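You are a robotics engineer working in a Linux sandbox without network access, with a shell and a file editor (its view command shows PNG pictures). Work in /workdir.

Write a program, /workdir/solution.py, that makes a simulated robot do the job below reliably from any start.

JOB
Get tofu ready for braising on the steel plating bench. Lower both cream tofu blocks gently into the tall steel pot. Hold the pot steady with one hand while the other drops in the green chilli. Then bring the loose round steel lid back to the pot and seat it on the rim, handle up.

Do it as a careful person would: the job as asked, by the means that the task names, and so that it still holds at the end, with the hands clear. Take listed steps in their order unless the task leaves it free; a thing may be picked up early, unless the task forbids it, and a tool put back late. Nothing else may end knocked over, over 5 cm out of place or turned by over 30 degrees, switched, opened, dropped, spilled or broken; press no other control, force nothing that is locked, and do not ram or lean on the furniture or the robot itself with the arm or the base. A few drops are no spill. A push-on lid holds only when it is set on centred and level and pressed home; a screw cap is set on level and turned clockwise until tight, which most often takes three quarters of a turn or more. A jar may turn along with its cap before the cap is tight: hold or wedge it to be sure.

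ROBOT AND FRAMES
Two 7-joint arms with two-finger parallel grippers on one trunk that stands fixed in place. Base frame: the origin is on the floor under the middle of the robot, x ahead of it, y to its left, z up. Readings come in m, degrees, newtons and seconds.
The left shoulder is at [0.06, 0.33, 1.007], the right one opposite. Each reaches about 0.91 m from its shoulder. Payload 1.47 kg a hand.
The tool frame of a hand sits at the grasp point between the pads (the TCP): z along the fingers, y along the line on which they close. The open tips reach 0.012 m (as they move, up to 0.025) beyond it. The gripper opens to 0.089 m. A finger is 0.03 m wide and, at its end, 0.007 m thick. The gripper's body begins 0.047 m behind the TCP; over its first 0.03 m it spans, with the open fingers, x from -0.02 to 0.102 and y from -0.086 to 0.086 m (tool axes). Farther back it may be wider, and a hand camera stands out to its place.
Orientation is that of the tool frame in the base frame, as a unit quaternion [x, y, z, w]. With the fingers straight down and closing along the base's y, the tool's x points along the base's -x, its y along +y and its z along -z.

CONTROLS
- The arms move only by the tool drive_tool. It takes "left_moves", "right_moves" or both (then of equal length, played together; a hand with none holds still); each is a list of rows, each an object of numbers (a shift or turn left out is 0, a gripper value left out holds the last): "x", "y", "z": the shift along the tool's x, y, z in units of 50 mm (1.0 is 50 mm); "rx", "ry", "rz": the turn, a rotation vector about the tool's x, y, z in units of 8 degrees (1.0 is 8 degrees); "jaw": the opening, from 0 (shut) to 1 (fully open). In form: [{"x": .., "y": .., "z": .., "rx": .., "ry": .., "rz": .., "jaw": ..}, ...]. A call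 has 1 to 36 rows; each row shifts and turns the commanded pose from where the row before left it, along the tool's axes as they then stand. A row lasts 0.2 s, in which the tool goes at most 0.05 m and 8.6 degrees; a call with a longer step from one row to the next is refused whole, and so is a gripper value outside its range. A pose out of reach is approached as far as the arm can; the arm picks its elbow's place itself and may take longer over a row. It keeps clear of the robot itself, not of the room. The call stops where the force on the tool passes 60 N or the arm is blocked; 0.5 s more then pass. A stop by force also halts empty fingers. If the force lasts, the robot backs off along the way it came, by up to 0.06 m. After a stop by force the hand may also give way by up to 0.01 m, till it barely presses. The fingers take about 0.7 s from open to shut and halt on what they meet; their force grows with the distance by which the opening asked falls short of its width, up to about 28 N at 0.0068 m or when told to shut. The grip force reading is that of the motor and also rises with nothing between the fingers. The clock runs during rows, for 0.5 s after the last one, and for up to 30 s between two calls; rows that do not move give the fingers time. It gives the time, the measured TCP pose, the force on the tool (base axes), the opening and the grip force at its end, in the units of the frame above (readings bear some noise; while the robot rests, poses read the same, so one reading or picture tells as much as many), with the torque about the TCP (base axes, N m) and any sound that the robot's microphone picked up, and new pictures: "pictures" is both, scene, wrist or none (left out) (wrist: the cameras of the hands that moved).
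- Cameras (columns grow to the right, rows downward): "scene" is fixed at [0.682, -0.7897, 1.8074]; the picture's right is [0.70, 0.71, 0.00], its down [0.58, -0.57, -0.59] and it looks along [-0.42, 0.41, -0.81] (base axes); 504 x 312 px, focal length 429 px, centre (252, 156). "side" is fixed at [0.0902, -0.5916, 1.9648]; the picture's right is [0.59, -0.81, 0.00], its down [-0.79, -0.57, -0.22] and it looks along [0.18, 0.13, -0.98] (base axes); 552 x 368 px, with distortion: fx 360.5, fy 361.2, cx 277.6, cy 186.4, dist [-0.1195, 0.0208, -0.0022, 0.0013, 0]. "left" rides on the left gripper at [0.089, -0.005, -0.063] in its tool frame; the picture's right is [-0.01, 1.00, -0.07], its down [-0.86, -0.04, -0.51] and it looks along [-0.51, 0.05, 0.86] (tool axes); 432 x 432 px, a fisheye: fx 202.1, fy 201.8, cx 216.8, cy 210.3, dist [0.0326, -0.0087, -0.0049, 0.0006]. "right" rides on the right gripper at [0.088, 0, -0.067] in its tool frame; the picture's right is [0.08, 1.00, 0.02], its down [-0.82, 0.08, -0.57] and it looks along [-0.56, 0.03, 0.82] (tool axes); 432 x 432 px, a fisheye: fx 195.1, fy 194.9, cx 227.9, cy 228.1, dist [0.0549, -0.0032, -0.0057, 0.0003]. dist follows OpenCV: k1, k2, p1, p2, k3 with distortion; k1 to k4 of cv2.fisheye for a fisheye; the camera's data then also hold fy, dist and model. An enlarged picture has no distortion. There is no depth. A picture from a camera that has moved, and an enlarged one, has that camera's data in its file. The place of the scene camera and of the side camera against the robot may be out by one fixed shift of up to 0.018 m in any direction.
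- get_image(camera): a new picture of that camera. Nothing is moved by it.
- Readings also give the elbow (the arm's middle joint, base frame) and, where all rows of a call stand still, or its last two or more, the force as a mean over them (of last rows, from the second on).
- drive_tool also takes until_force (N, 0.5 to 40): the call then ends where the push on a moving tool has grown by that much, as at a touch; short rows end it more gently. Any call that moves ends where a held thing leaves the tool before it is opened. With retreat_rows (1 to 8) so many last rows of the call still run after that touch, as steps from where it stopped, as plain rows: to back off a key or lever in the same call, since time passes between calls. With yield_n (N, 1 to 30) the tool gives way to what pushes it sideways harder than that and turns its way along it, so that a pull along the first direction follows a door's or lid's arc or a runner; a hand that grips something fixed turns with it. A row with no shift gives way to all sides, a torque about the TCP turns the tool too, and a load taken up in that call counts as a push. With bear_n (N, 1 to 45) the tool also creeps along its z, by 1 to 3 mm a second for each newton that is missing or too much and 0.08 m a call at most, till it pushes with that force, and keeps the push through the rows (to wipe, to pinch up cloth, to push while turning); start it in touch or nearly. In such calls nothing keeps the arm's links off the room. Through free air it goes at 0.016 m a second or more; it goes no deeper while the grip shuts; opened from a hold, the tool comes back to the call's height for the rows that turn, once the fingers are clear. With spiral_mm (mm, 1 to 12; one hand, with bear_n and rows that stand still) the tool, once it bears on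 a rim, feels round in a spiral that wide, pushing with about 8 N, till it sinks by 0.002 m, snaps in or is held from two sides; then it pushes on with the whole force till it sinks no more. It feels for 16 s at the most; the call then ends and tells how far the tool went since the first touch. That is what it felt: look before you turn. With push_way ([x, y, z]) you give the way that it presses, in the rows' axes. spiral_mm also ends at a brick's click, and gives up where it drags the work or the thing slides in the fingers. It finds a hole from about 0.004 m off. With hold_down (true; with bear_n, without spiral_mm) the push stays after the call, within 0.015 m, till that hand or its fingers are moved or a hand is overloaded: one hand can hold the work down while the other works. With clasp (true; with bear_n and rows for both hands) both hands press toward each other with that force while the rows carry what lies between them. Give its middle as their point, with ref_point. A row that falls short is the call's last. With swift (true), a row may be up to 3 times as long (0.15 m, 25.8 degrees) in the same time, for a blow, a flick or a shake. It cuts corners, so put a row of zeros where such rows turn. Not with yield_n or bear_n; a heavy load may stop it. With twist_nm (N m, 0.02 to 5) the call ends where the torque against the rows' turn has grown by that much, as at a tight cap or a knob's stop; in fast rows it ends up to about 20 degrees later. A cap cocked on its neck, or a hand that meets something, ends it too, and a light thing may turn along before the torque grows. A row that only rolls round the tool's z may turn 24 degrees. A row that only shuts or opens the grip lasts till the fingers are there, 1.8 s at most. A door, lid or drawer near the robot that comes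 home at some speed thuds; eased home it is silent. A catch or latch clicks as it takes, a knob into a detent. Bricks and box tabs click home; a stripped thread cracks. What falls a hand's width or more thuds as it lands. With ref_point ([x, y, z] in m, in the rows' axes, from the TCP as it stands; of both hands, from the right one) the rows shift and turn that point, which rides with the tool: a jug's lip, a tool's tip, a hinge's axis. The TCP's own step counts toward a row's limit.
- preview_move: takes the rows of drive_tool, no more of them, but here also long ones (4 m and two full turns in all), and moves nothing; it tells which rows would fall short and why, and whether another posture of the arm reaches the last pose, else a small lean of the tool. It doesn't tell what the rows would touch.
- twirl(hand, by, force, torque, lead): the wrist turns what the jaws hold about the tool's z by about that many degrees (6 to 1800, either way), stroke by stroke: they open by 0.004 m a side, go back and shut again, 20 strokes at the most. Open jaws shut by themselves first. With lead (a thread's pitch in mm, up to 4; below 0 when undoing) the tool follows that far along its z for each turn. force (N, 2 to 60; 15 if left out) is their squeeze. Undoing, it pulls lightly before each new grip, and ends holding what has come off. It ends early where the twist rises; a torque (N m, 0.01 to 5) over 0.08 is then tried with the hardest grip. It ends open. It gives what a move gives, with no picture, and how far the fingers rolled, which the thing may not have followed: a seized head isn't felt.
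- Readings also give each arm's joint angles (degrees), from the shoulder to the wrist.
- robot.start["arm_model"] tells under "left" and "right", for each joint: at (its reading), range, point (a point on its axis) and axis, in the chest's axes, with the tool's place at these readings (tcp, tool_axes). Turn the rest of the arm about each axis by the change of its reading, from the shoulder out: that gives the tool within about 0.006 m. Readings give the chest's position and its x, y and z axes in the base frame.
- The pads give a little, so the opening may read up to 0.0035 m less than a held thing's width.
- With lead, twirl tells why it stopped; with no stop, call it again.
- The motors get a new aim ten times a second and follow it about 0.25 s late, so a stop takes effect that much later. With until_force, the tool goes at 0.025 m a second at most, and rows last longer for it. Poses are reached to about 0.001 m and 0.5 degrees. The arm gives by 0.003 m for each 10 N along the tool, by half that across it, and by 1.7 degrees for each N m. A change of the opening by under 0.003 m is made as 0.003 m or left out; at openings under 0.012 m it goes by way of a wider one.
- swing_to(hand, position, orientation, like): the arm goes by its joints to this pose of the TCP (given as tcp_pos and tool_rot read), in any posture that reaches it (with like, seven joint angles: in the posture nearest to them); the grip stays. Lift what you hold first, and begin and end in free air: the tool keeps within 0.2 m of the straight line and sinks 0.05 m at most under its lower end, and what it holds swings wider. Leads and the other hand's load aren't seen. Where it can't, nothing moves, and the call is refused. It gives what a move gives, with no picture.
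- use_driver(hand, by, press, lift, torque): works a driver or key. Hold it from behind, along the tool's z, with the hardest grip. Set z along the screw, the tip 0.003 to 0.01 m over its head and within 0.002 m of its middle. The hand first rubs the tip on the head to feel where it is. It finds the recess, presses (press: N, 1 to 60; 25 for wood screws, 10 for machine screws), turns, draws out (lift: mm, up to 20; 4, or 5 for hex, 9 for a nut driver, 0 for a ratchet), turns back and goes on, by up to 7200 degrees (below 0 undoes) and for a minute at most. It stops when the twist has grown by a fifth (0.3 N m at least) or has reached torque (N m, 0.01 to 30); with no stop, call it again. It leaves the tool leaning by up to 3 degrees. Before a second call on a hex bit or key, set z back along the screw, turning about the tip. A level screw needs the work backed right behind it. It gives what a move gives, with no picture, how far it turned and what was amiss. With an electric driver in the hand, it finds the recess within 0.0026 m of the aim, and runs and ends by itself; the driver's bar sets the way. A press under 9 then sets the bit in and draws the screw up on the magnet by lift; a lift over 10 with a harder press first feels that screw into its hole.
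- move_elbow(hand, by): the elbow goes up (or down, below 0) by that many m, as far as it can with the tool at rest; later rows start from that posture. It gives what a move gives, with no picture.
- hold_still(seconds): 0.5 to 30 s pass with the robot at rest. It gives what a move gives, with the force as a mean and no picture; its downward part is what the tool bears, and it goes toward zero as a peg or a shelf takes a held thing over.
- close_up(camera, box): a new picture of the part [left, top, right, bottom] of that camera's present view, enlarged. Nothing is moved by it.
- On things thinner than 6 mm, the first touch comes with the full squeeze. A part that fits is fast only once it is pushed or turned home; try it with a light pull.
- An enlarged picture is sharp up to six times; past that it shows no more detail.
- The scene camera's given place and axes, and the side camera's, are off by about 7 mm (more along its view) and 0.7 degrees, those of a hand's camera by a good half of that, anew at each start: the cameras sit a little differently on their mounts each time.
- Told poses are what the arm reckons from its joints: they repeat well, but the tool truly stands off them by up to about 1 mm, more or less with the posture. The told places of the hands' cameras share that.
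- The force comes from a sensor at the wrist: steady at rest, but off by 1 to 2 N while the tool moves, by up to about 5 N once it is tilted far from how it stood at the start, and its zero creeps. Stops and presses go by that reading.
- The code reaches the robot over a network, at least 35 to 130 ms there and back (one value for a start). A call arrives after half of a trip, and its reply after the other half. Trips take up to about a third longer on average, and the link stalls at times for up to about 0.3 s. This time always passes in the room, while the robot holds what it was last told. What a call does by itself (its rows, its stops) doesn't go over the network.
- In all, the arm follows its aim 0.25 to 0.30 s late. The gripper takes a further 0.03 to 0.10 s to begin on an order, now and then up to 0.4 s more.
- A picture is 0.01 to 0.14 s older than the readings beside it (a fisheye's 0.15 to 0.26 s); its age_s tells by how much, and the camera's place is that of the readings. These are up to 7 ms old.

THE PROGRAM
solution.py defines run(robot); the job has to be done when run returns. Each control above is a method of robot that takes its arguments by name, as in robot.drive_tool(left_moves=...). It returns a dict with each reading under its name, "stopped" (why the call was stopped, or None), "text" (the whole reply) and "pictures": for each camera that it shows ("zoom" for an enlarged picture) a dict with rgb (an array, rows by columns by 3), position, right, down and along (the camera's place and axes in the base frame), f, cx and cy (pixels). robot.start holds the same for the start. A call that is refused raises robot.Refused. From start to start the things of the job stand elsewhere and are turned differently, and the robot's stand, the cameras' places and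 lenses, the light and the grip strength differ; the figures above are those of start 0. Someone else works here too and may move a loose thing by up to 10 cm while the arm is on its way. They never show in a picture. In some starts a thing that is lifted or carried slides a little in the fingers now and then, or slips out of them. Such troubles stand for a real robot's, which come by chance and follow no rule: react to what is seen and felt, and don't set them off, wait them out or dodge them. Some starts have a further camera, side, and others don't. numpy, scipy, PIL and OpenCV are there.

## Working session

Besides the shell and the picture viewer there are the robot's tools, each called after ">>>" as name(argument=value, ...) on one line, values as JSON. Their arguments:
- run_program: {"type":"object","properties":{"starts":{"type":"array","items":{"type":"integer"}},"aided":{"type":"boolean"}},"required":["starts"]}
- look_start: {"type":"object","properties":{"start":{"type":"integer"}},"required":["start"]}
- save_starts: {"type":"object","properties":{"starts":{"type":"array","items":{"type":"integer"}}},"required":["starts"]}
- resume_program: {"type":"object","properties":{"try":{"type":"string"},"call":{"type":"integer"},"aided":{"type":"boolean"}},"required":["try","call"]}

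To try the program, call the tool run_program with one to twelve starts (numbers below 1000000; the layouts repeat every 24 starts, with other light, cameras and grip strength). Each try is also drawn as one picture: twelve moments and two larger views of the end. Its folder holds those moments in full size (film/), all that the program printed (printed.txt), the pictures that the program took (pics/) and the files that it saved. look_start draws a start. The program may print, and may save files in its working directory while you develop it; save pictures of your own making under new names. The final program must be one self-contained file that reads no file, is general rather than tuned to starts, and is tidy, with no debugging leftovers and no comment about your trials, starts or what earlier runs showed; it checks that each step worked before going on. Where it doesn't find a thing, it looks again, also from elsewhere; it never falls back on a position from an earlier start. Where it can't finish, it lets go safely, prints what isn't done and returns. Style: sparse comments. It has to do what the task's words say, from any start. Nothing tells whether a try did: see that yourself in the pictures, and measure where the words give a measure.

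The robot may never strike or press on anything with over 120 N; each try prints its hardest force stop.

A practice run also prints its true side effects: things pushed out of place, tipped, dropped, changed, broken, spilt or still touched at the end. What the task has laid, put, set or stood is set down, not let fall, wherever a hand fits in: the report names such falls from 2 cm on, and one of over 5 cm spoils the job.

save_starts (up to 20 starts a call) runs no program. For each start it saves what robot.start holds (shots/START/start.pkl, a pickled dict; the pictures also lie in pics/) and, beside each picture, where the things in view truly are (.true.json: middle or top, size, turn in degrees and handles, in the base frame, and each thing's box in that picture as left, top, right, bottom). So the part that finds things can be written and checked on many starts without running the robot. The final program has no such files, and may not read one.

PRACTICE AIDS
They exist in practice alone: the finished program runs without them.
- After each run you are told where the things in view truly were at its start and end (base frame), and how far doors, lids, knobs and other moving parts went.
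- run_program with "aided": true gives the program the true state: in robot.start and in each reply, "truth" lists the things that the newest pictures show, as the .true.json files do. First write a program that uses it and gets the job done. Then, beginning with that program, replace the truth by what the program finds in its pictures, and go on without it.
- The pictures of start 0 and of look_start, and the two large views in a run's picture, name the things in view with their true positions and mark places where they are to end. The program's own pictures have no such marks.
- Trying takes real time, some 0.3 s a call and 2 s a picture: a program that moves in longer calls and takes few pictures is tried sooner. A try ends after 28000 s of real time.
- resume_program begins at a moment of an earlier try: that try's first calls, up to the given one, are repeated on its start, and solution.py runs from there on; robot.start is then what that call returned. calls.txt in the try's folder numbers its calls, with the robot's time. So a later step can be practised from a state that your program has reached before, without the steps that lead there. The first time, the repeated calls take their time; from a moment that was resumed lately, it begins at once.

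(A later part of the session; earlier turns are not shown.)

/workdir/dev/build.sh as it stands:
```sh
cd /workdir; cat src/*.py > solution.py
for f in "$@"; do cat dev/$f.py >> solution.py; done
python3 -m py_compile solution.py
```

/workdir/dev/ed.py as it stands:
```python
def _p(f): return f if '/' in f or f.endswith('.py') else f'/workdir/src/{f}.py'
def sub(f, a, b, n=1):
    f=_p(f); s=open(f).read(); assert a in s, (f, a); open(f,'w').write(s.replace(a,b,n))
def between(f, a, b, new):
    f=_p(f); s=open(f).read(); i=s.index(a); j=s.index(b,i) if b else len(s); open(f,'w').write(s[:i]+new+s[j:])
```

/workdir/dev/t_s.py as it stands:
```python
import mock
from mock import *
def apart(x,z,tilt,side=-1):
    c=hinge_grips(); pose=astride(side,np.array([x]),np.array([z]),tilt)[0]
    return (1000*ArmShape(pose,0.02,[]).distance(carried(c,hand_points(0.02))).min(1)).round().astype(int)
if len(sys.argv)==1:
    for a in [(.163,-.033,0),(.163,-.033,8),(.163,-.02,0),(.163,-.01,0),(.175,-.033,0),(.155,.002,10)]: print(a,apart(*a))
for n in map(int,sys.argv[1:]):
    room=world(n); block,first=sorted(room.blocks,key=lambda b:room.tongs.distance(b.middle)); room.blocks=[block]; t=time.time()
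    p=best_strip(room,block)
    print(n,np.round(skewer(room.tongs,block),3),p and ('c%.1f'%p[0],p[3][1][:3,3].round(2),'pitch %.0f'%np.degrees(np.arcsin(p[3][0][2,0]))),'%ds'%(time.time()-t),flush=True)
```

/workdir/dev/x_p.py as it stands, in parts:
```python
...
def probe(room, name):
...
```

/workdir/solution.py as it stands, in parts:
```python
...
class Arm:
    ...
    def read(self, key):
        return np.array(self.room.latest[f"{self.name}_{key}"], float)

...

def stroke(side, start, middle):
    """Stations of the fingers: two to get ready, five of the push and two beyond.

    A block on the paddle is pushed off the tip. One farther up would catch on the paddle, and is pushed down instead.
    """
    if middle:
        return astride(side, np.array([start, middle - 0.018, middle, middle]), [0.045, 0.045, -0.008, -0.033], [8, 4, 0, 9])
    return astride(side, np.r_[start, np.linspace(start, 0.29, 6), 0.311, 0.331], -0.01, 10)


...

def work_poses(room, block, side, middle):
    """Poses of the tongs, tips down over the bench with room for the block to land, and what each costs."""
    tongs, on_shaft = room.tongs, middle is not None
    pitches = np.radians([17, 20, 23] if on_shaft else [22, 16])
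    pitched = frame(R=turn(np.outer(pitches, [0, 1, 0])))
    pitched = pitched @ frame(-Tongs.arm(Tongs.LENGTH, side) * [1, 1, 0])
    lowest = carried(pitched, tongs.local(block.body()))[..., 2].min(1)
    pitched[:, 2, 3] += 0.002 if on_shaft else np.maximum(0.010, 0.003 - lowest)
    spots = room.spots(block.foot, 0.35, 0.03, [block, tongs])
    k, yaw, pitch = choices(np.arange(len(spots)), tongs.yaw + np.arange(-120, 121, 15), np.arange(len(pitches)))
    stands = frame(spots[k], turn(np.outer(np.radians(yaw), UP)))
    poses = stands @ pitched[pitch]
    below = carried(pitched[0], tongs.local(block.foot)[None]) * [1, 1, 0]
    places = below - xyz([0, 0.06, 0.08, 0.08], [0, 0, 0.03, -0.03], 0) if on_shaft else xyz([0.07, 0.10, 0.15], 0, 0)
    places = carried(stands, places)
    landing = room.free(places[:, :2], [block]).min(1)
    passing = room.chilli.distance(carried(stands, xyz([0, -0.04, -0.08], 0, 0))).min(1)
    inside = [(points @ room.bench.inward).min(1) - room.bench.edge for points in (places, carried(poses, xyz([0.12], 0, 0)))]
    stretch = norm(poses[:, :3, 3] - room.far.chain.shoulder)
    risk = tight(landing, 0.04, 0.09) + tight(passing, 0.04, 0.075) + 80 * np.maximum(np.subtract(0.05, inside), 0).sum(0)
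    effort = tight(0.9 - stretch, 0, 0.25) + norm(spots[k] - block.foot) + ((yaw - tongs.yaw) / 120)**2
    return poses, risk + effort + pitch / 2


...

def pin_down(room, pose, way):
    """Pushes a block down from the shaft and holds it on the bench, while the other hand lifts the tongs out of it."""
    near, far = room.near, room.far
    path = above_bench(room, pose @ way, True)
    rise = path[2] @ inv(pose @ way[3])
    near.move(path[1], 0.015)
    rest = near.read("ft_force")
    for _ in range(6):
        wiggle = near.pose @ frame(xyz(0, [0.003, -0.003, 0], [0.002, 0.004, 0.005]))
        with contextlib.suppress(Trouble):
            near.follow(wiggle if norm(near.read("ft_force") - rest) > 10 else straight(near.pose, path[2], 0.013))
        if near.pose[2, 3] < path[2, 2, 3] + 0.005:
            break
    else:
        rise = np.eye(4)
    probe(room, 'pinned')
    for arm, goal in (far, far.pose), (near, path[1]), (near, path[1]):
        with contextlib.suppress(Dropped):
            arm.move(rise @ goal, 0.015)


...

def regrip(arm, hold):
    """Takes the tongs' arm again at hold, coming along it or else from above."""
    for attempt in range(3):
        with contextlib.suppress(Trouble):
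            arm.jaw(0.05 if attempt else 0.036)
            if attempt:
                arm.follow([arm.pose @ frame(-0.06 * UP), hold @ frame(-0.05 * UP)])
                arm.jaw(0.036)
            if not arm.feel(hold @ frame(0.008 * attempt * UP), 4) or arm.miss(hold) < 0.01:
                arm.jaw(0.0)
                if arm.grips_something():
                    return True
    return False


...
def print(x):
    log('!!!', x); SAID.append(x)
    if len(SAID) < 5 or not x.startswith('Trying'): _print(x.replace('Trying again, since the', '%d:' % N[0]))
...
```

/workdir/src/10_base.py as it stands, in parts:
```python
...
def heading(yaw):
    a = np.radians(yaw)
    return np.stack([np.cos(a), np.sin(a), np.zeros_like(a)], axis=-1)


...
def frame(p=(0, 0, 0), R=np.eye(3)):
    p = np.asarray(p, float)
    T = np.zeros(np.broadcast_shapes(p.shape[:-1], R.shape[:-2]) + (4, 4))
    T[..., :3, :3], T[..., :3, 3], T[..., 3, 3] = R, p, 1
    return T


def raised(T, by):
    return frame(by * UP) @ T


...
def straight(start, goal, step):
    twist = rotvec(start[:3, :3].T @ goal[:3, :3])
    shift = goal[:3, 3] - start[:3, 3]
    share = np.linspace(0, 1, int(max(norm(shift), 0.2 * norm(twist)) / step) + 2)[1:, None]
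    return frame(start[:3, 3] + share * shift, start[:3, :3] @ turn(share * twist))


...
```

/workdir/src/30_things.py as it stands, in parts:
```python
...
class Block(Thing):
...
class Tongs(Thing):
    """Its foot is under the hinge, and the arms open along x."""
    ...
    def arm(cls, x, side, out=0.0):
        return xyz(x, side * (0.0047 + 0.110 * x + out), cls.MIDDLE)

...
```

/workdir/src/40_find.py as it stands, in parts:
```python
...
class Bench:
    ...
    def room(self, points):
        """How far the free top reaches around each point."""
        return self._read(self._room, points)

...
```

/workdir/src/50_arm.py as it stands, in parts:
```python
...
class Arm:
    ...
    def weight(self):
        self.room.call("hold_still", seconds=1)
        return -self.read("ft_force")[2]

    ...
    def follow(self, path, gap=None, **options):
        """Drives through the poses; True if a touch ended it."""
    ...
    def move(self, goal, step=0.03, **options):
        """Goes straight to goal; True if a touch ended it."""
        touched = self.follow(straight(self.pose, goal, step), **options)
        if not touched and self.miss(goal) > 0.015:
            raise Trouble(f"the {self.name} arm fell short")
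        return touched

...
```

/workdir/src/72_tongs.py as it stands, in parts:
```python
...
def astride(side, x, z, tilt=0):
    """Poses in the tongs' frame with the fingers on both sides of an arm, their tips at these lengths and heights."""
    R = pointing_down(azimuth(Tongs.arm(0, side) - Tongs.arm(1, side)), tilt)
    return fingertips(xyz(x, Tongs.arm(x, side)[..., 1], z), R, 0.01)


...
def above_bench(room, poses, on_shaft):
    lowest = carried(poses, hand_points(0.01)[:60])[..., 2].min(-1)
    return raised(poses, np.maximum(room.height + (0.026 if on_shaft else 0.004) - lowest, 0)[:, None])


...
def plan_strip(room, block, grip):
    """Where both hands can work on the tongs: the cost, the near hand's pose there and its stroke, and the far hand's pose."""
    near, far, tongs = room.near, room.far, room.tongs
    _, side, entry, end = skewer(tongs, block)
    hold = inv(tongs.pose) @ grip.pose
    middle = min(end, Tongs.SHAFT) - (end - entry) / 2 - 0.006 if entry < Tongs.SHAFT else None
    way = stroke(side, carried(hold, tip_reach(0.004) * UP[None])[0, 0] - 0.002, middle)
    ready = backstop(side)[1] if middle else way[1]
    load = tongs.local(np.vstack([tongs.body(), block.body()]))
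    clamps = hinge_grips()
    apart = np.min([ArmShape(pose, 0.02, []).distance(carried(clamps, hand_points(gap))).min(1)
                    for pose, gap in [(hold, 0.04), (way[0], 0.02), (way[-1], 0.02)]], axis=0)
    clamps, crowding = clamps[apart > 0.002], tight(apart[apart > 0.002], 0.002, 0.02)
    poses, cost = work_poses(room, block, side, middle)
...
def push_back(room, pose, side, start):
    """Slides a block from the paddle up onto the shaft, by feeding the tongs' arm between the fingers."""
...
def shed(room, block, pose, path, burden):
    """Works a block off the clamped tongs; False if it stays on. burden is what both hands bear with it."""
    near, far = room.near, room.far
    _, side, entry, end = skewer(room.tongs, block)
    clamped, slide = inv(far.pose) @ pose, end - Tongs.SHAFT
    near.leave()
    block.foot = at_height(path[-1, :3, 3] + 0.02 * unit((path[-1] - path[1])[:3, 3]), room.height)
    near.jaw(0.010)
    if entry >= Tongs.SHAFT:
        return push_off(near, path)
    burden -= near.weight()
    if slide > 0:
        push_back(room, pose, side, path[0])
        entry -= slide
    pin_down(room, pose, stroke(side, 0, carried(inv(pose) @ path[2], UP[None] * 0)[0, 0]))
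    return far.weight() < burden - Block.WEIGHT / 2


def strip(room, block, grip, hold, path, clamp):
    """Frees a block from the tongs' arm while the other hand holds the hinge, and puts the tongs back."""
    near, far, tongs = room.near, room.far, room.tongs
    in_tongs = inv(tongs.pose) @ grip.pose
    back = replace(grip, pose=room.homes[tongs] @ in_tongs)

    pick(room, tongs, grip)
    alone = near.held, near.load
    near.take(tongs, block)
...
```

```bash
cd /workdir; cat dev/x_var.py dev/x_all.py dev/x_p.py; cat dev/rows.py; python3 dev/rows.py 133
```

```text
def truth(robot, name): return [t for t in robot.get_image(camera='right')['truth'] if t['name'] == name]
def report(room, hold, end):
    near = room.near
    along = unit((end - hold)[:3, 3])
    near.jaw(0.036)
    with contextlib.suppress(Trouble): near.move(raised(near.pose, 0.08), 0.02)
    t = min(truth(room.robot, 'tofu block'), key=lambda t: norm(np.array(t['centre']) - end[:3, 3]))
    c = np.array(t['centre']); k = np.array(t['corners']); d = c - end[:3, 3]; h = unit(along * [1, 1, 0])
    _print('landed %.3f %.3f' % (d @ h, d @ np.cross(UP, h)), 'sides', (1000 * norm(k - np.roll(k, 1, 0))).round(), 'top', t['top_z'])
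    R = pointing_down(azimuth(end[:3, 0]), 15)
    with contextlib.suppress(Trouble): near.follow([frame(c + 0.25 * UP - R @ [0.088, 0, -0.065], R)])
    shot(room, c, half=0.065)
def _run(robot):
    room = Room(robot); near, far = room.near, room.far
    hold = near.pose
    r = pickle.load(open('/workdir/runs/040_start3/rec.pkl','rb'))
    end = next(path[-1] for name, q, path, _ in r['follows'] if name == 'right' and norm(path[-1][:3,3]-[0.51,-0.197,0.85]) < 0.01)
    variant(room, hold, end)
    report(room, hold, end)
P = []; V = {}
def shot(room, target, cams=('right',), half=0.045):
    robot = room.robot
    for cam in cams:
        if True: V[cam] = View(robot.get_image(camera=cam)['pictures'][cam])
        v = V[cam]; c = v.project(target); r = max(v.f[0] * half / norm(target - v.position), 20)
        c = np.clip(c, r, np.array(v.rgb.shape[1::-1]) - r)
        im = robot.close_up(camera=cam, box=[int(c[0] - r), int(c[1] - r), int(c[0] + r), int(c[1] + r)])['pictures']['zoom']['rgb']
        h, w = im.shape[:2]; im = im[:, (w - h) // 2:(w + h) // 2]
        P.append(cv2.resize(im, (230, 230))); n = len(cams)
        if len(P) % n == 0: cv2.imwrite('strip.png', np.vstack([np.hstack(P[i::n]) for i in range(n)])[..., ::-1])

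PS0 = []
def _run(robot):
    _snap0 = Room.snap; Room.snap = lambda s, *a: _snap0(s, *a) if a[-1] is s.far else [None, None]; Room.agrees = lambda s, *a: True; Room.glance = lambda s, *a: False
    room = cached_room(robot); near, tongs = room.near, room.tongs
    block, first = sorted(room.blocks, key=lambda b: tongs.distance(b.middle)); F = []; S = {}
    g = next(heapq.merge(*[grips(near, first, *plain_grips(first, w)) for w in (0, 1)], key=lambda g: g.cost))
    pick(room, first, g, g.width - SQUEEZES[3:]); lift(near)
    near.travel(*[frame(room.pot.rim + 0.07 * UP, pointing_down(y, 10)) for y in azimuth(near.pose[:3, 0]) * np.array([1, .5, 0])]); let_go(near, g.opening); room.blocks = [block]
    def note(r, x, room, *a, **k):
        if _where().endswith(('push_off', 'pin_down/move', 'pin_down')): F.append('%.0f' % norm(near.read('ft_force')))
    def begin(arm, path): S.update(ahead=unit(-path[0, :3, 0] * [1, 1, 0]), end=path[-1, :3, 3]); F.append('t%.0f' % np.degrees(np.arcsin(path[2, 2, 0])))
    _wrap(Room, 'call', None, note); _wrap(globals(), 'shed', lambda room, b, p, path, *a: begin(None, path))
    _wrap(Arm, 'weight', None, lambda r, x, a: F.append('%s%.2f' % ('nf'[a is room.far], r)))
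    room.homes[tongs] = tongs.pose
    for f in PS0: f(F)
    plan = best_strip(room, block)
    if not plan or plan[0] > CRAMPED:
        Room.locate = lambda *a: None; make_way(room, block, lambda: best_strip(room, block), plan[0] - 1.5 if plan else np.inf); plan = best_strip(room, block); F.append('way')
    F.append('c%.1f' % plan[0])
    try: strip(room, block, *plan[1:])
    except Trouble as e: F.append(str(e))
    near.travel(*few(room.lookouts(block.foot, 0.3, 0, 15), 9, '')[::2])
    t = min(truth(robot, 'tofu block'), key=lambda t: -norm(np.array(t['centre']) - room.pot.foot))
    c = np.array(t['centre']); k = np.array(t['corners']); d = c - S.get('end', c); h = S.get('ahead', UP)
    _print(' '.join(F), 'seen off %.3f' % norm((c - block.foot)[:2]), 'tongs off %.3f' % norm(tongs.middle - carried(room.homes[tongs], tongs.local(tongs.middle)[None])[0]), 'landed %.3f %.3f' % (d @ h, d @ np.cross(UP, h)), 'sides', (1000 * norm(k - np.roll(k, 1, 0))).round(), 'top %.3f' % (t['top_z'] - room.height))
    shot(room, c, (near.name,), half=0.065)

PS = {}
def probe(room, name):
    if not PS: return
    near, far = room.near, room.far; Pz = far.pose @ PS['clamped']; fn, ff = (Pz[:3, :3].T @ (a.read('ft_force') - PS[a.name]) for a in (near, far)); g = near.gap
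    r = room.robot.get_image(camera=near.name); v = View(r['pictures'][near.name]); PS['n'] = name
    ts = [t for t in r['truth'] if t['name'] == 'tofu block' and norm(np.array(t['centre']) - room.pot.foot) > 0.09]
    c = np.array(ts[0]['centre']) if ts else near.pose[:3, 3]
    PS['F'].append('| %s %s' % (name, ','.join('%.0f' % x for x in 1000 * carried(inv(Pz), c[None])[0]) if ts else '?'))
    h = int(min(200, 200 * 0.06 / norm(c - v.position))); p = np.clip(v.project(c), h, 432 - h).astype(int)
    P.append(cv2.resize(v.rgb[p[1] - h:p[1] + h, p[0] - h:p[0] + h].astype(np.uint8), (230, 230), interpolation=cv2.INTER_CUBIC))
_run0 = _run
def _run(robot):
    def begin(room, block, pose, *a):
        PS.update({a.name: a.read('ft_force') for a in (room.near, room.far)}, clamped=inv(room.far.pose) @ pose); PS['F'].append('%.3f-%.3f' % skewer(room.tongs, block)[2:])
    PS0.append(lambda F: (PS.update(F=F), _wrap(globals(), 'shed', begin), _wrap(globals(), 'push_back', None, lambda r, x, room, *a: probe(room, 'back')),
        _wrap(globals(), 'push_off', None, lambda r, x, arm, *a: probe(arm.room, 'off')), _wrap(globals(), 'pin_down', None, lambda r, x, room, *a: probe(room, 'up'))))
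    _run0(robot)
import cv2, numpy as np, glob, sys
a=[]
for d in sys.argv[1:]:
  for f in sorted(glob.glob(f'/workdir/runs/{d}*/strip.png')):
    im=cv2.imread(f); cv2.putText(im,f.split('start')[1][:3],(3,20),0,.7,(255,0,0),2); a.append(im)
w=max(x.shape[1] for x in a); im=np.vstack([np.pad(x,((0,0),(0,w-x.shape[1]),(0,0))) for x in a])
s=min(1,1300/w); cv2.imwrite('/workdir/v/a.png',cv2.resize(im,None,fx=s,fy=s,interpolation=cv2.INTER_AREA))
```

View /workdir/v/a.png

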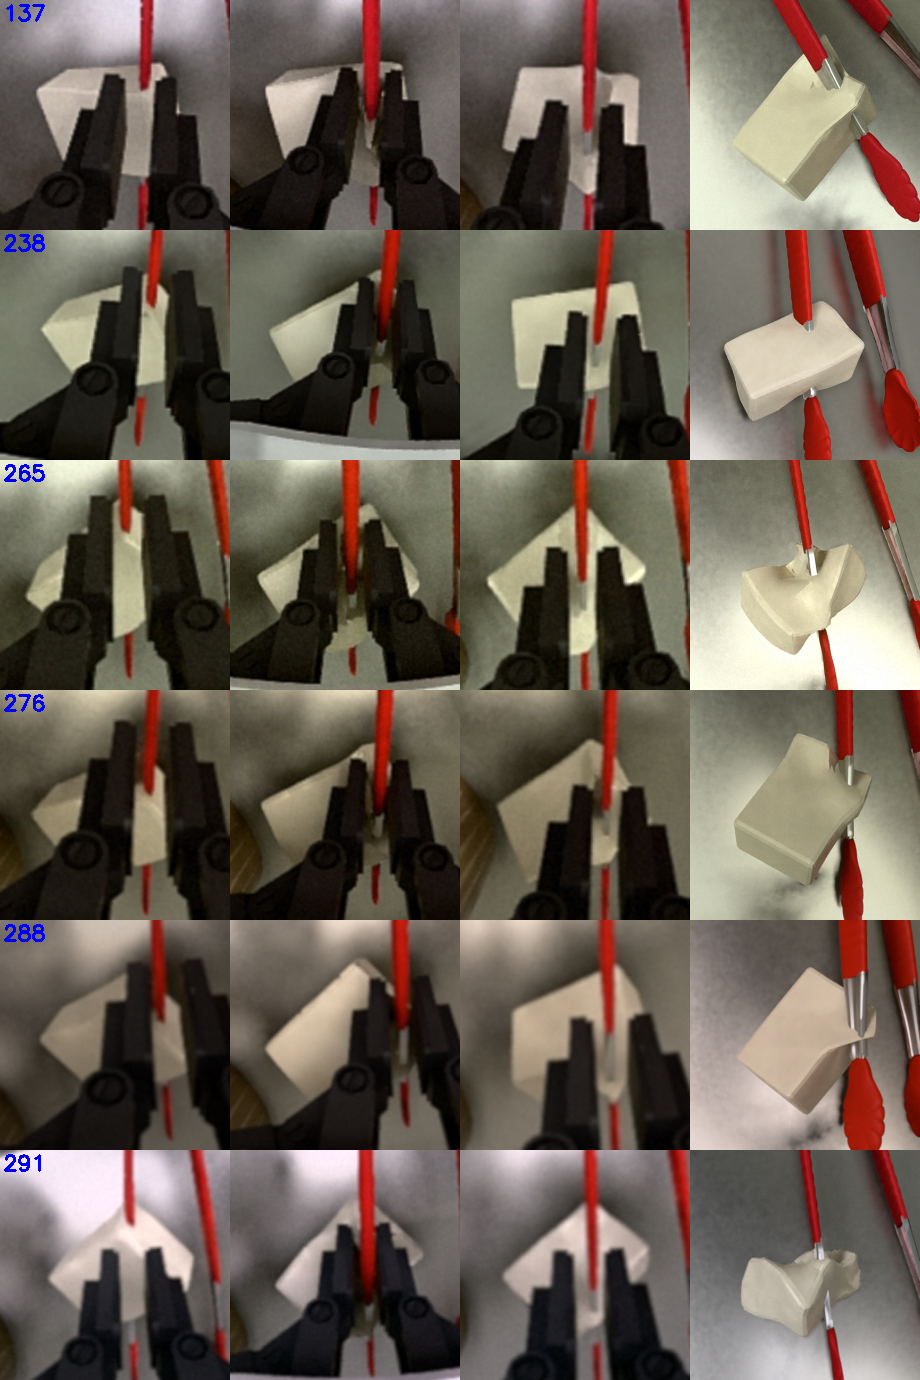

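```bash
cd /workdir; ls runs/132*/ | head -40; for d in runs/13[23]*; do echo $d; cat $d/printed.txt | cut -c1-500; done; cat dev/e_.py | head -80
```

```text
runs/132_start137/:
calls.txt
film
film.png
log.txt
pics
printed.txt
rec.pkl
solution.py
strip.png

runs/132_start265/:
calls.txt
film
film.png
log.txt
pics
printed.txt
rec.pkl
solution.py
strip.png

runs/132_start276/:
calls.txt
film
film.png
log.txt
pics
printed.txt
rec.pkl
solution.py
strip.png

runs/132_start291/:
calls.txt
film
film.png
log.txt
pics
printed.txt
runs/132_start137
c2.3 n2.30 f0.80 0.178-0.232 t20 n-0.00 | fed 177,-42,5 | back 179,-41,3 1 6 6 | pinned 176,-44,-18 3 | lifted 177,-46,-49 1 0 | up 176,-47,-49 f1.80 seen off 0.001 tongs off 0.000 landed -0.007 -0.024 sides [48. 67. 54. 75.] top 0.039
runs/132_start265
c3.7 n2.10 f-0.30 0.164-0.232 t20 n-0.20 | fed 163,-30,12 | back 164,-31,11 0 36 15 | pinned 147,-32,-32 16 | lifted 148,-32,-49 1 0 | up 144,-31,-67 f1.00 seen off 0.005 tongs off 0.000 landed -0.031 -0.013 sides [67. 51. 74. 50.] top 0.031
runs/132_start276
c4.5 n2.80 f3.70 0.166-0.212 t20 n0.40 | fed 173,-45,12 | back 175,-44,11 0 3 1 | pinned 139,-48,-16 1 | lifted 140,-39,-27 1 1 | up 153,-36,-26 f6.30 seen off 0.019 tongs off 0.000 landed 0.054 0.132 sides [69. 55. 68. 47.] top 0.049
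runs/132_start291
c3.5 n-0.00 f-0.20 0.194-0.260 t20 n-2.20 | fed 178,-31,13 | back 168,-32,13 1 42 22 | pinned 153,-28,-31 22 | lifted 154,-29,-46 1 1 | up 154,-32,-51 f1.00 seen off 0.005 tongs off 0.002 landed -0.026 -0.013 sides [67. 51. 73. 50.] top 0.031
runs/133_start137
c2.7 n2.20 f0.90 0.178-0.232 t17 n-0.20 | back 181,-42,3 0 16 12 | pinned 191,-44,-4 5 0 1 | up 193,-38,-17 f3.20 seen off 0.024 tongs off 0.002 landed -0.006 0.155 sides [54. 65. 53. 79.] top 0.053
runs/133_start238
c5.6 n2.40 f0.10 0.168-0.226 t17 n-0.50 | back 175,-41,8 1 5 | pinned 195,-44,2 2 1 0 | up 191,-36,-5 f2.20 seen off 0.101 tongs off 0.000 landed 0.099 -0.006 sides [66. 53. 66. 54.] top 0.045
runs/133_start265
c4.1 n1.80 f-0.40 0.164-0.232 t17 n-0.40 | back 180,-32,12 0 14 11 | pinned 186,-30,-3 9 0 1 | up 187,-31,-6 f1.80 seen off 0.017 tongs off 0.001 landed 0.036 0.177 sides [64. 41. 46. 51.] top 0.040
runs/133_start276
c4.7 n2.60 f3.70 0.166-0.212 t17 n0.50 | back 186,-44,9 1 8 | pinned 196,-45,1 6 0 1 | up 196,-44,-5 f6.50 seen off 0.002 tongs off 0.001 landed 0.053 0.117 sides [47. 72. 49. 72.] top 0.061
runs/133_start288
c4.0 n2.90 f-0.00 0.194-0.230 t17 n0.60 | back 183,-49,5 1 3 | pinned 199,-54,-2 3 0 1 | up 202,-42,-22 f2.50 seen off 0.015 tongs off 0.000 landed 0.026 0.118 sides [55. 65. 55. 67.] top 0.055
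runs/133_start291
c4.0 n0.10 f-0.20 0.194-0.260 t20 n-2.10 | back 166,-31,8 1 10 10 | pinned 187,-35,-10 10 1 1 | up 193,-33,-14 f2.00 seen off 0.044 tongs off 0.001 landed 0.087 0.155 sides [54. 54. 72. 48.] top 0.040
from ed import *
between('72_tongs','    if middle:\n        return astride','    return astride(side, np.r_[start, np.lin','''    if middle:
        return astride(side, np.array([start, middle - 0.018, middle, middle]), [0.045, 0.045, -0.008, -0.033], [8, 4, 0, 9])
''')
sub('72_tongs','[20, 24, 28] if on_shaft','[17, 20, 23] if on_shaft')
between('72_tongs','    rise = path[6] @','    for arm, goal in','''    rise = path[2] @ inv(pose @ way[3])
    near.move(path[1], 0.015)
    rest = near.read("ft_force")
    for _ in range(6):
        wiggle = near.pose @ frame(xyz(0, [0.003, -0.003, 0], [0.002, 0.004, 0.005]))
        with contextlib.suppress(Trouble):
            near.follow(wiggle if norm(near.read("ft_force") - rest) > 10 else straight(near.pose, path[2], 0.013))
        if near.pose[2, 3] < path[2, 2, 3] + 0.005:
            break
    else:
        rise = np.eye(4)
    probe(room, 'pinned')
''')
sub('72_tongs','path[1], UP[None] * 0','path[2], UP[None] * 0')
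sub('72_tongs','path[6, :3, 3] + 0.06 * unit((path[-1] - path[1])[:3, 3])','path[-1, :3, 3] + 0.02 * unit((path[-1] - path[1])[:3, 3])')
sub('x_all.py',"end=path[-3, :3, 3]); F.append('t%.0f' % np.degrees(np.arcsin(path[0, 2, 0])))","end=path[-1, :3, 3]); F.append('t%.0f' % np.degrees(np.arcsin(path[2, 2, 0])))")
sub('72_tongs',"    probe(room, 'fed')\n","")
sub('72_tongs',"        if arm is far: probe(room, 'lifted')\n","")
```

```bash
cd /workdir; cat src/50_arm.py
```

```text
# ---------------------------------------------------------------- moving an arm

class Arm:
    """One arm: where it may go among the things of the room, and going there."""

    def __init__(self, room, name):
        self.room, self.name = room, name
        self.chain = Chain(room.robot.start, name)
        self.held, self.load, self.origin, self.other = {}, None, None, None
        self.failed = []

    def read(self, key):
        return np.array(self.room.latest[f"{self.name}_{key}"], float)

    @property
    def pose(self):
        return frame(self.read("tcp_pos"), Rotation.from_quat(self.read("tool_rot")).as_matrix())

    @property
    def joints(self):
        return np.radians(self.read("joint angles"))

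    @property
    def gap(self):
        return float(np.clip(self.read("finger_gap"), 0, 0.089))

    def take(self, *things):
        self.held = {thing: inv(self.pose) @ thing.pose for thing in things}
        self.load = carried(inv(self.pose), np.vstack([thing.body() for thing in things]))

    def leave(self):
        """Notes that what the hand held now lies below it."""
        for thing, relative in self.held.items():
            now = self.pose @ relative
            thing.foot, thing.yaw = at_height(now[:3, 3], self.room.height), azimuth(now[:3, 0])
        self.held, self.load = {}, None

    def weight(self):
        self.room.call("hold_still", seconds=1)
        return -self.read("ft_force")[2]

    def grips_something(self):
        return self.gap > 0.002 and self.read("finger_force") > 0.45

    def check_grip(self):
        if not self.grips_something() and not (self.room.chilli in self.held and self.room.chilli_in_hand()):
            self.leave()
            raise Dropped(f"the {self.name} hand is empty")

    def shape(self, pose=None, gap=None):
        if pose is None:
            return ArmShape(self.pose, self.gap, self.chain.balls(self.joints[None])[0])
        return ArmShape(pose, gap, self.chain.balls(self.chain.solve(pose[None])[0])[0])

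    def obstacles(self, *skip):
        return [thing for thing in self.room.things() if thing not in skip] + [self.other.shape()]

    def hand_room(self, poses, gap, obstacles, load=None):
        """The least distance of the hand and its load from the obstacles and the bench, at each pose."""
        local = hand_points(round(gap, 3))
        points = carried(poses, local if load is None else np.vstack([local, load]))
        room = np.min([norm(points[..., :2] - self.chain.shoulder[:2]) - 0.09, norm(points[..., :2]) - 0.06], axis=0)
        for thing in obstacles:
            near = thing.distance(carried(poses, -0.08 * UP[None]))[:, 0] < (0.2 if load is None else 0.35)
            room[near] = np.minimum(room[near], thing.distance(points[near]))
        slim = np.r_[local[:, 2] > -0.02, np.ones(points.shape[1] - len(local), bool)]
        return (np.minimum(room, points[..., 2] - self.room.height + 0.02 * slim) - 0.002 * ~slim).min(1)

    def arm_room(self, q, obstacles):
        centres = self.chain.balls(q)[:, :-4]
        room = [thing.distance(centres) for thing in obstacles] + [centres[..., 2] - self.room.height]
        return (np.min(room, axis=0) - Chain.BALLS[:-4]).min(1)

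    def penalty(self, poses, gap, obstacles, lift=0.05, load=None):
        """How awkward each pose is, together with the pose that much above it."""
        def posture(some, by):
            q, miss = self.chain.solve(raised(poses[some], by))
            return (self.chain.strain(q, miss) + tight(self.arm_room(q, obstacles), 0.008, 0.04)) / 2

        again = sum((norm((poses - pose)[:, :3, 3]) < 0.07) & (np.abs(poses - pose).max((1, 2)) < 0.15) for pose in self.failed)
        return again + in_turn(lambda some: tight(self.hand_room(poses[some], gap, obstacles, load), 0.002, 0.02),
                               lambda some: posture(some, 0), lambda some: posture(some, lift))(np.arange(len(poses)))

    def route(self, start, joints, goal, gap, step=0.045, obstacles=None):
        """Poses, one for each row, that lead up, across and down to goal."""
        centre, obstacles = at_height(self.chain.shoulder, 0), obstacles or self.obstacles()
        a, b = start[:3, 3] - centre, goal[:3, 3] - centre
        change = Rotation.from_matrix(goal[:3, :3] @ start[:3, :3].T).as_quat()
        short = wrap(2 * np.arctan2(change[2], change[3]), 2 * np.pi)
        ends = self.hand_room(np.stack([start, goal]), gap, obstacles, self.load) - 0.003
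        tops = np.r_[max(a[2], b[2]) + np.arange(0, 0.33, 0.04), (a[2] + b[2]) / 2, min(a[2], b[2])]
        shapes = [(0, 1, 0.02), (0.2, 1, 0.02), (0, 0.8, 0.02), (0.3, 0.7, 0.015), (0, 1, 0.008), (0.4, 0.6, 0.008)]
        for (first, last, margin), top, spin in itertools.product(shapes, tops, [short, short - np.copysign(2 * np.pi, short)]):
            lean = rotvec(start[:3, :3].T @ turn(-spin * UP) @ goal[:3, :3])
            share, z, need = [], [], []
            for s0, s1, z0, z1, room in [(0, first, a[2], top, ends[0]), (first, last, top, top, margin),
                                         (last, 1, top, b[2], ends[1])]:
                n = int(np.ceil(max(np.hypot((s1 - s0) * 1.1 * norm((b - a)[:2]), z1 - z0) / step,
                                    (s1 - s0) * np.degrees(np.hypot(spin, norm(lean))) / 7.5)))
                share, z = np.r_[share, np.linspace(s0, s1, n + 1)[1:]], np.r_[z, np.linspace(z0, z1, n + 1)[1:]]
                need += [min(room, margin)] * n
            radius = norm(a[:2]) + share * (norm(b[:2]) - norm(a[:2]))
            way = heading(azimuth(a) + share * wrap(azimuth(b) - azimuth(a)))
            path = frame(centre + radius[:, None] * way + np.outer(z, UP),
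                         turn(np.outer(share * spin, UP)) @ start[:3, :3] @ turn(np.outer(share, lean)))
            if (self.hand_room(path, gap, obstacles, self.load) < need).any():
                continue
            q = self.chain.track(joints, path)
            if q is not None and self.arm_room(q, obstacles).min() > 0:
                return path
        return None

    def follow(self, path, gap=None, **options):
        """Drives through the poses; True if a touch ended it."""
        rows, last = [], self.pose
        for pose in path:
            step = inv(last) @ pose
            twist = rotvec(step[:3, :3])
            n = int(max(norm(step[:3, 3]) / 0.049, np.degrees(norm(twist)) / 8.4)) + 1
            for i in range(n):
                values = np.r_[step[:3, 3] @ turn(twist * i / n) / 0.05, np.degrees(twist) / 8] / n
                rows.append(dict(zip(("x", "y", "z", "rx", "ry", "rz"), values.tolist())))
            last = pose
        if gap is not None:
            rows[0]["jaw"] = min(gap / 0.089, 1)
        for first in range(0, len(rows), 36):
            stopped = self.room.call("drive_tool", **{f"{self.name}_moves": rows[first:first + 36]}, **options)["stopped"]
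            if stopped and "left the tool" in stopped:
                self.leave()
                raise Dropped(f"the {self.name} hand lost what it held")
            if stopped and "as was asked" not in stopped:
                raise Trouble(stopped)
            if stopped:
                return True
        return False

    def miss(self, goal):
        step = inv(self.pose) @ goal
        return norm(step[:3, 3]) + 0.1 * norm(rotvec(step[:3, :3]))

    def move(self, goal, step=0.03, **options):
        """Goes straight to goal; True if a touch ended it."""
        touched = self.follow(straight(self.pose, goal, step), **options)
        if not touched and self.miss(goal) > 0.015:
            raise Trouble(f"the {self.name} arm fell short")
        return touched

    def feel(self, goal, force):
        """Creeps toward goal; True if something pushes back before it gets there."""
        rest = self.read("ft_force")
        for _ in range(5):
            if not self.move(goal, 0.004, until_force=force):
                return False
            if norm(self.read("ft_force") - rest) > 0.6 * force:
                break
        return True

    def jaw(self, *gaps):
        self.room.call("drive_tool", **{f"{self.name}_moves": [{"jaw": min(gap / 0.089, 1)} for gap in gaps]})

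    def squeeze(self, gaps, enough):
        """Tries each gap until the forces felt so far are enough. The fingers make no small steps, so they open before each."""
        forces = [0, 0]
        for gap in gaps:
            self.jaw(min(self.gap, gap + 0.002) + 0.0045, gap)
            forces.append(self.read("finger_force"))
            if enough(forces):
                return

    def swing(self, goal, joints=None):
        """Goes by the joints, as a rule into the posture with the elbow up; only for free air."""
        like = np.degrees(self.chain.solve(goal[None])[0][0] if joints is None else joints)
        try:
            self.room.call("swing_to", hand=self.name, position=goal[:3, 3].tolist(), like=like.tolist(),
                           orientation=Rotation.from_matrix(goal[:3, :3]).as_quat().tolist())
        except self.room.robot.Refused:
            return False
        return self.miss(goal) < 0.01

    def raise_elbow(self):
        """The plans count on a high elbow, but the arm lets it sink on its way."""
        postures = np.vstack([self.chain.solve(self.pose[None])[0], self.joints])
        planned, now = self.chain.forward(postures)[1][:, 3, 2]
        if planned - now > 0.03:
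            with contextlib.suppress(self.room.robot.Refused):
                self.room.call("move_elbow", hand=self.name, by=float(planned - now))

    def travel(self, *goals, gap=None, step=None):
        """Goes to the first of the goals to which there is a way, and gives its number."""
        step = step or (0.025 if self.held else 0.045)
        if self.miss(goals[0]) < 0.002:
            self.follow(goals[:1], gap)
            return 0
        for attempt in range(2):
            for k, goal in enumerate(goals):
                path = self.route(self.pose, self.joints, goal, max(self.gap, gap or 0), step)
                if path is not None:
                    self.follow(path, gap)
                    if self is self.room.near:
                        self.raise_elbow()
                    if self.miss(goal) < 0.008:
                        return k
            if self.held or attempt:
                break
            self.unwind(goals[0])
        self.failed += goals
        raise Blocked(f"the {self.name} arm found no way")

    def high_poses(self, near):
        """Poses in free air above near, the most alike first."""
        inward, upright = choices(np.arange(0, 0.3, 0.04), [0, 0.5, 1])
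        way = unit(at_height(near[:3, 3] - self.chain.shoulder, 0))
        poses = frame(at_height(near[:3, 3], self.room.height + 0.36) - np.outer(inward, way),
                      turn(np.outer(upright, np.cross(near[:3, 2], -UP))) @ near[:3, :3])
        found = ranked(5 * inward + upright / 2, lambda some: self.penalty(poses[some], self.gap, self.obstacles(), 0))
        return [poses[k] for _, k in found]

    def unwind(self, goal):
        """Rises into free air and there takes a posture from which goal is easy to reach."""
        here = self.pose
        top = self.room.height + 0.36
        if here[2, 3] < top - 0.03:
            lifts = raised(here, np.arange(0.02, top - here[2, 3], 0.02)[:, None])
            self.follow([*lifts[self.chain.solve(lifts)[1] < 0.001], *self.high_poses(here)[:1]] or lifts)
        if self.pose[2, 3] < top - 0.08:
            return
        for pose in self.high_poses(goal)[:10]:
            back = self.chain.track(self.chain.solve(goal[None])[0][0], straight(goal, pose, 0.02))
            if back is not None and self.route(pose, back[-1], goal, self.gap) is not None and self.swing(pose, back[-1]):
                return

    @property
    def rest(self):
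        return frame(self.chain.shoulder + [0.27, 0, 0.24], pointing_down(10 * self.chain.outward))

    def park(self):
        if self.miss(self.rest) > 0.01 and not (self.pose[2, 3] > self.room.height + 0.33 and self.swing(self.rest)):
            self.travel(self.rest)

    def withdraw(self, opening):
        self.jaw(opening)
        self.move(self.pose @ frame(-0.06 * UP), 0.015)
        self.park()
```

```bash
cd /workdir; python3 - <<'E'
import re
s=open('runs/132_start265/solution.py').read()
a=s.index('def stroke(');b=s.index('def work_poses(')
print(s[a:b])
a=s.index('def pin_down(');b=s.index('def regrip(')
print(s[a:b])
E
python3 dev/rows.py 132
```

```text
def stroke(side, start, middle):
    """Stations of the fingers: two to get ready, five of the push and two beyond.

    A block on the paddle is pushed off the tip. One farther up would catch on the paddle, and is pushed down instead.
    """
    if middle:
        return astride(side, np.r_[start, [middle] * 7], np.r_[0.045, np.linspace(0.045, -0.015, 6), -0.033], [0] * 7 + [9])
    return astride(side, np.r_[start, np.linspace(start, 0.29, 6), 0.311, 0.331], -0.01, 10)


def backstop(side):
    """Poses of the fingers above and astride the paddle."""
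    return astride(side, Tongs.SHAFT + 0.015, np.array([0.05, -0.003]))


def above_bench(room, poses, on_shaft):
    lowest = carried(poses, hand_points(0.01)[:60])[..., 2].min(-1)
    return raised(poses, np.maximum(room.height + (0.026 if on_shaft else 0.004) - lowest, 0)[:, None])



def pin_down(room, pose, way):
    """Pushes a block down from the shaft and holds it on the bench, while the other hand lifts the tongs out of it."""
    near, far = room.near, room.far
    path = above_bench(room, pose @ way, True)
    rise = path[6] @ inv(pose @ way[7])
    near.move(path[1], 0.015)
    for stations in path[2:7], path[6:7]:
        with contextlib.suppress(Dropped):
            near.follow(stations)
    probe(room, 'pinned')
    for arm, goal in (far, far.pose), (near, path[1]), (near, path[1]):
        with contextlib.suppress(Dropped):
            arm.move(rise @ goal, 0.015)
        if arm is far: probe(room, 'lifted')


def push_back(room, pose, side, start):
    """Slides a block from the paddle up onto the shaft, by feeding the tongs' arm between the fingers."""
    near, far, clamp = room.near, room.far, room.far.pose
    over, stop = pose @ backstop(side)
    back = pose[:3, :3] @ (Tongs.arm(0, side) - Tongs.arm(1, side))
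    near.move(start, 0.015, gap=0.016)
    far.move(frame(0.07 * back) @ clamp, 0.015)
    near.follow([over, stop])
    far.move(clamp, 0.02)
    probe(room, 'fed')
    far.move(frame(0.008 * back) @ far.pose)
    with contextlib.suppress(Dropped):
        near.move(over, 0.015)
    near.move(start, 0.015, gap=0.010)
    far.move(clamp, 0.015)
```

View /workdir/v/a.png

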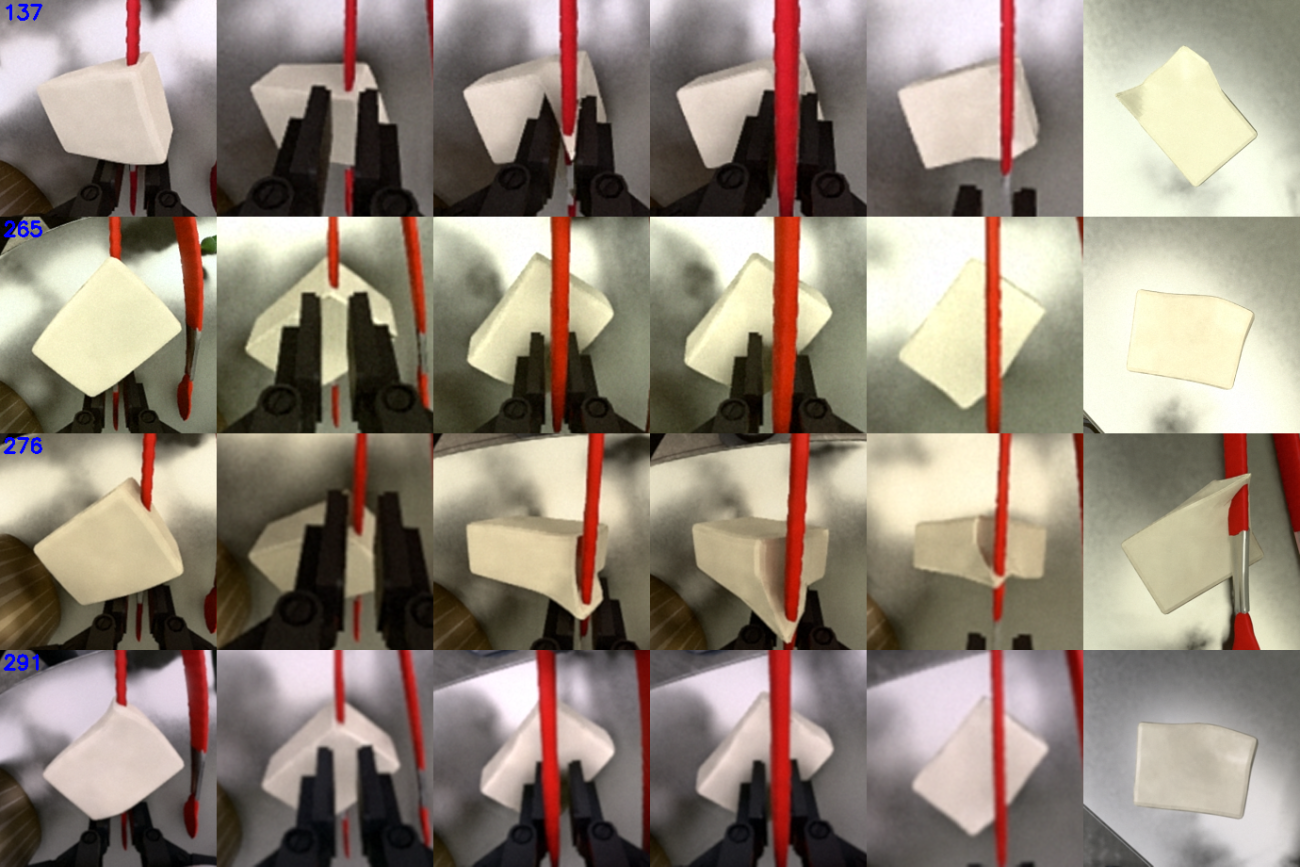

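```bash
cd /workdir; cp src/72_tongs.py bak/72_v133.py; cat > dev/e_.py <<'E'
from ed import *
between('72_tongs','    if middle:\n        return astride','    return astride(side, np.r_[start, np.lin','''    if middle:
        return astride(side, np.array([start, middle, middle, middle]), [0.045, 0.04, -0.015, -0.033], [0, 0, 0, 9])
''')
sub('72_tongs','[17, 20, 23] if on_shaft','[20, 24, 28] if on_shaft')
sub('72_tongs','middle = min(end, Tongs.SHAFT) - (end - entry) / 2 - 0.006 if','middle = max(min(entry, Tongs.SHAFT - end + entry) + 0.012, 0.155) if')
between('72_tongs','def pin_down(','def push_back(','''def stir(arm, goal):
    """Goes to goal in a tight spiral, in which clinging tofu slides off the steel instead of stretching."""
    path = straight(arm.pose, goal, 0.0011)
    path = [*frame(0.007 * heading(60 * np.arange(len(path)))) @ path, goal]
    for first in range(0, len(path), 12):
        with contextlib.suppress(Dropped):
            arm.follow(path[first:first + 12])


def pin_down(room, pose, way):
    """Pushes a block down from the shaft and holds it on the bench, while the other hand lifts the tongs out of it."""
    near, far = room.near, room.far
    path = above_bench(room, pose @ way, True)
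    rise = path[2] @ inv(pose @ way[3])
    near.move(path[1], 0.015, gap=0.013)
    stir(near, path[2])
    probe(room, 'pinned')
    stir(far, rise @ far.pose)
    for _ in range(2):
        with contextlib.suppress(Dropped):
            near.move(raised(rise @ path[1], 0.01), 0.015)


''')
between('72_tongs','    if slide > 0:\n','def strip(','''    if slide > 0:
        push_back(room, pose, side, path[0])
    for x in np.arange((inv(pose) @ path[1])[0, 3], 0.215, 0.018):
        far.move(clamp, 0.008)
        pin_down(room, pose, stroke(side, 0, x))
        if far.weight() < burden - Block.WEIGHT / 2:
            return True
    return False


''')
sub('72_tongs','clamped, slide = inv(far.pose) @ pose, end','clamp, slide = far.pose, end')
sub('x_all.py',"('push_off', 'pin_down/move', 'pin_down')","('push_off', 'stir')")
E
cd dev; python3 e_.py; cd ..; grep -n "def straight" -A8 src/*.py; bash dev/build.sh; cd dev; python3 t_s.py 0 1 3 12 17 22; cd ..; bash dev/build.sh hooks world x_var x_all x_p
```

```text
src/10_base.py:96:def straight(start, goal, step):
src/10_base.py-97-    twist = rotvec(start[:3, :3].T @ goal[:3, :3])
src/10_base.py-98-    shift = goal[:3, 3] - start[:3, 3]
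src/10_base.py-99-    share = np.linspace(0, 1, int(max(norm(shift), 0.2 * norm(twist)) / step) + 2)[1:, None]
src/10_base.py-100-    return frame(start[:3, 3] + share * shift, start[:3, :3] @ turn(share * twist))
src/10_base.py-101-
src/10_base.py-102-
src/10_base.py-103-def xyz(x, y, z):
src/10_base.py-104-    return np.stack(np.broadcast_arrays(x, y, z), -1).astype(float)
0 [ 0.011 -1.     0.194  0.23 ] ('c3.6', array([ 0.53, -0.31,  0.91]), 'pitch 20') 1s
1 [ 0.015 -1.     0.164  0.232] ('c4.6', array([ 0.48, -0.32,  0.91]), 'pitch 20') 3s
3 [ 0.015 -1.     0.194  0.26 ] ('c4.4', array([ 0.52, -0.2 ,  0.92]), 'pitch 20') 2s
12 [ 0.014 -1.     0.166  0.212] ('c4.5', array([ 0.5 , -0.36,  0.93]), 'pitch 20') 1s
17 [ 0.014 -1.     0.178  0.232] ('c2.6', array([ 0.51, -0.33,  0.93]), 'pitch 20') 1s
22 [ 0.015 -1.     0.168  0.226] ('c6.3', array([ 0.62, -0.13,  0.93]), 'pitch 20') 2s
```

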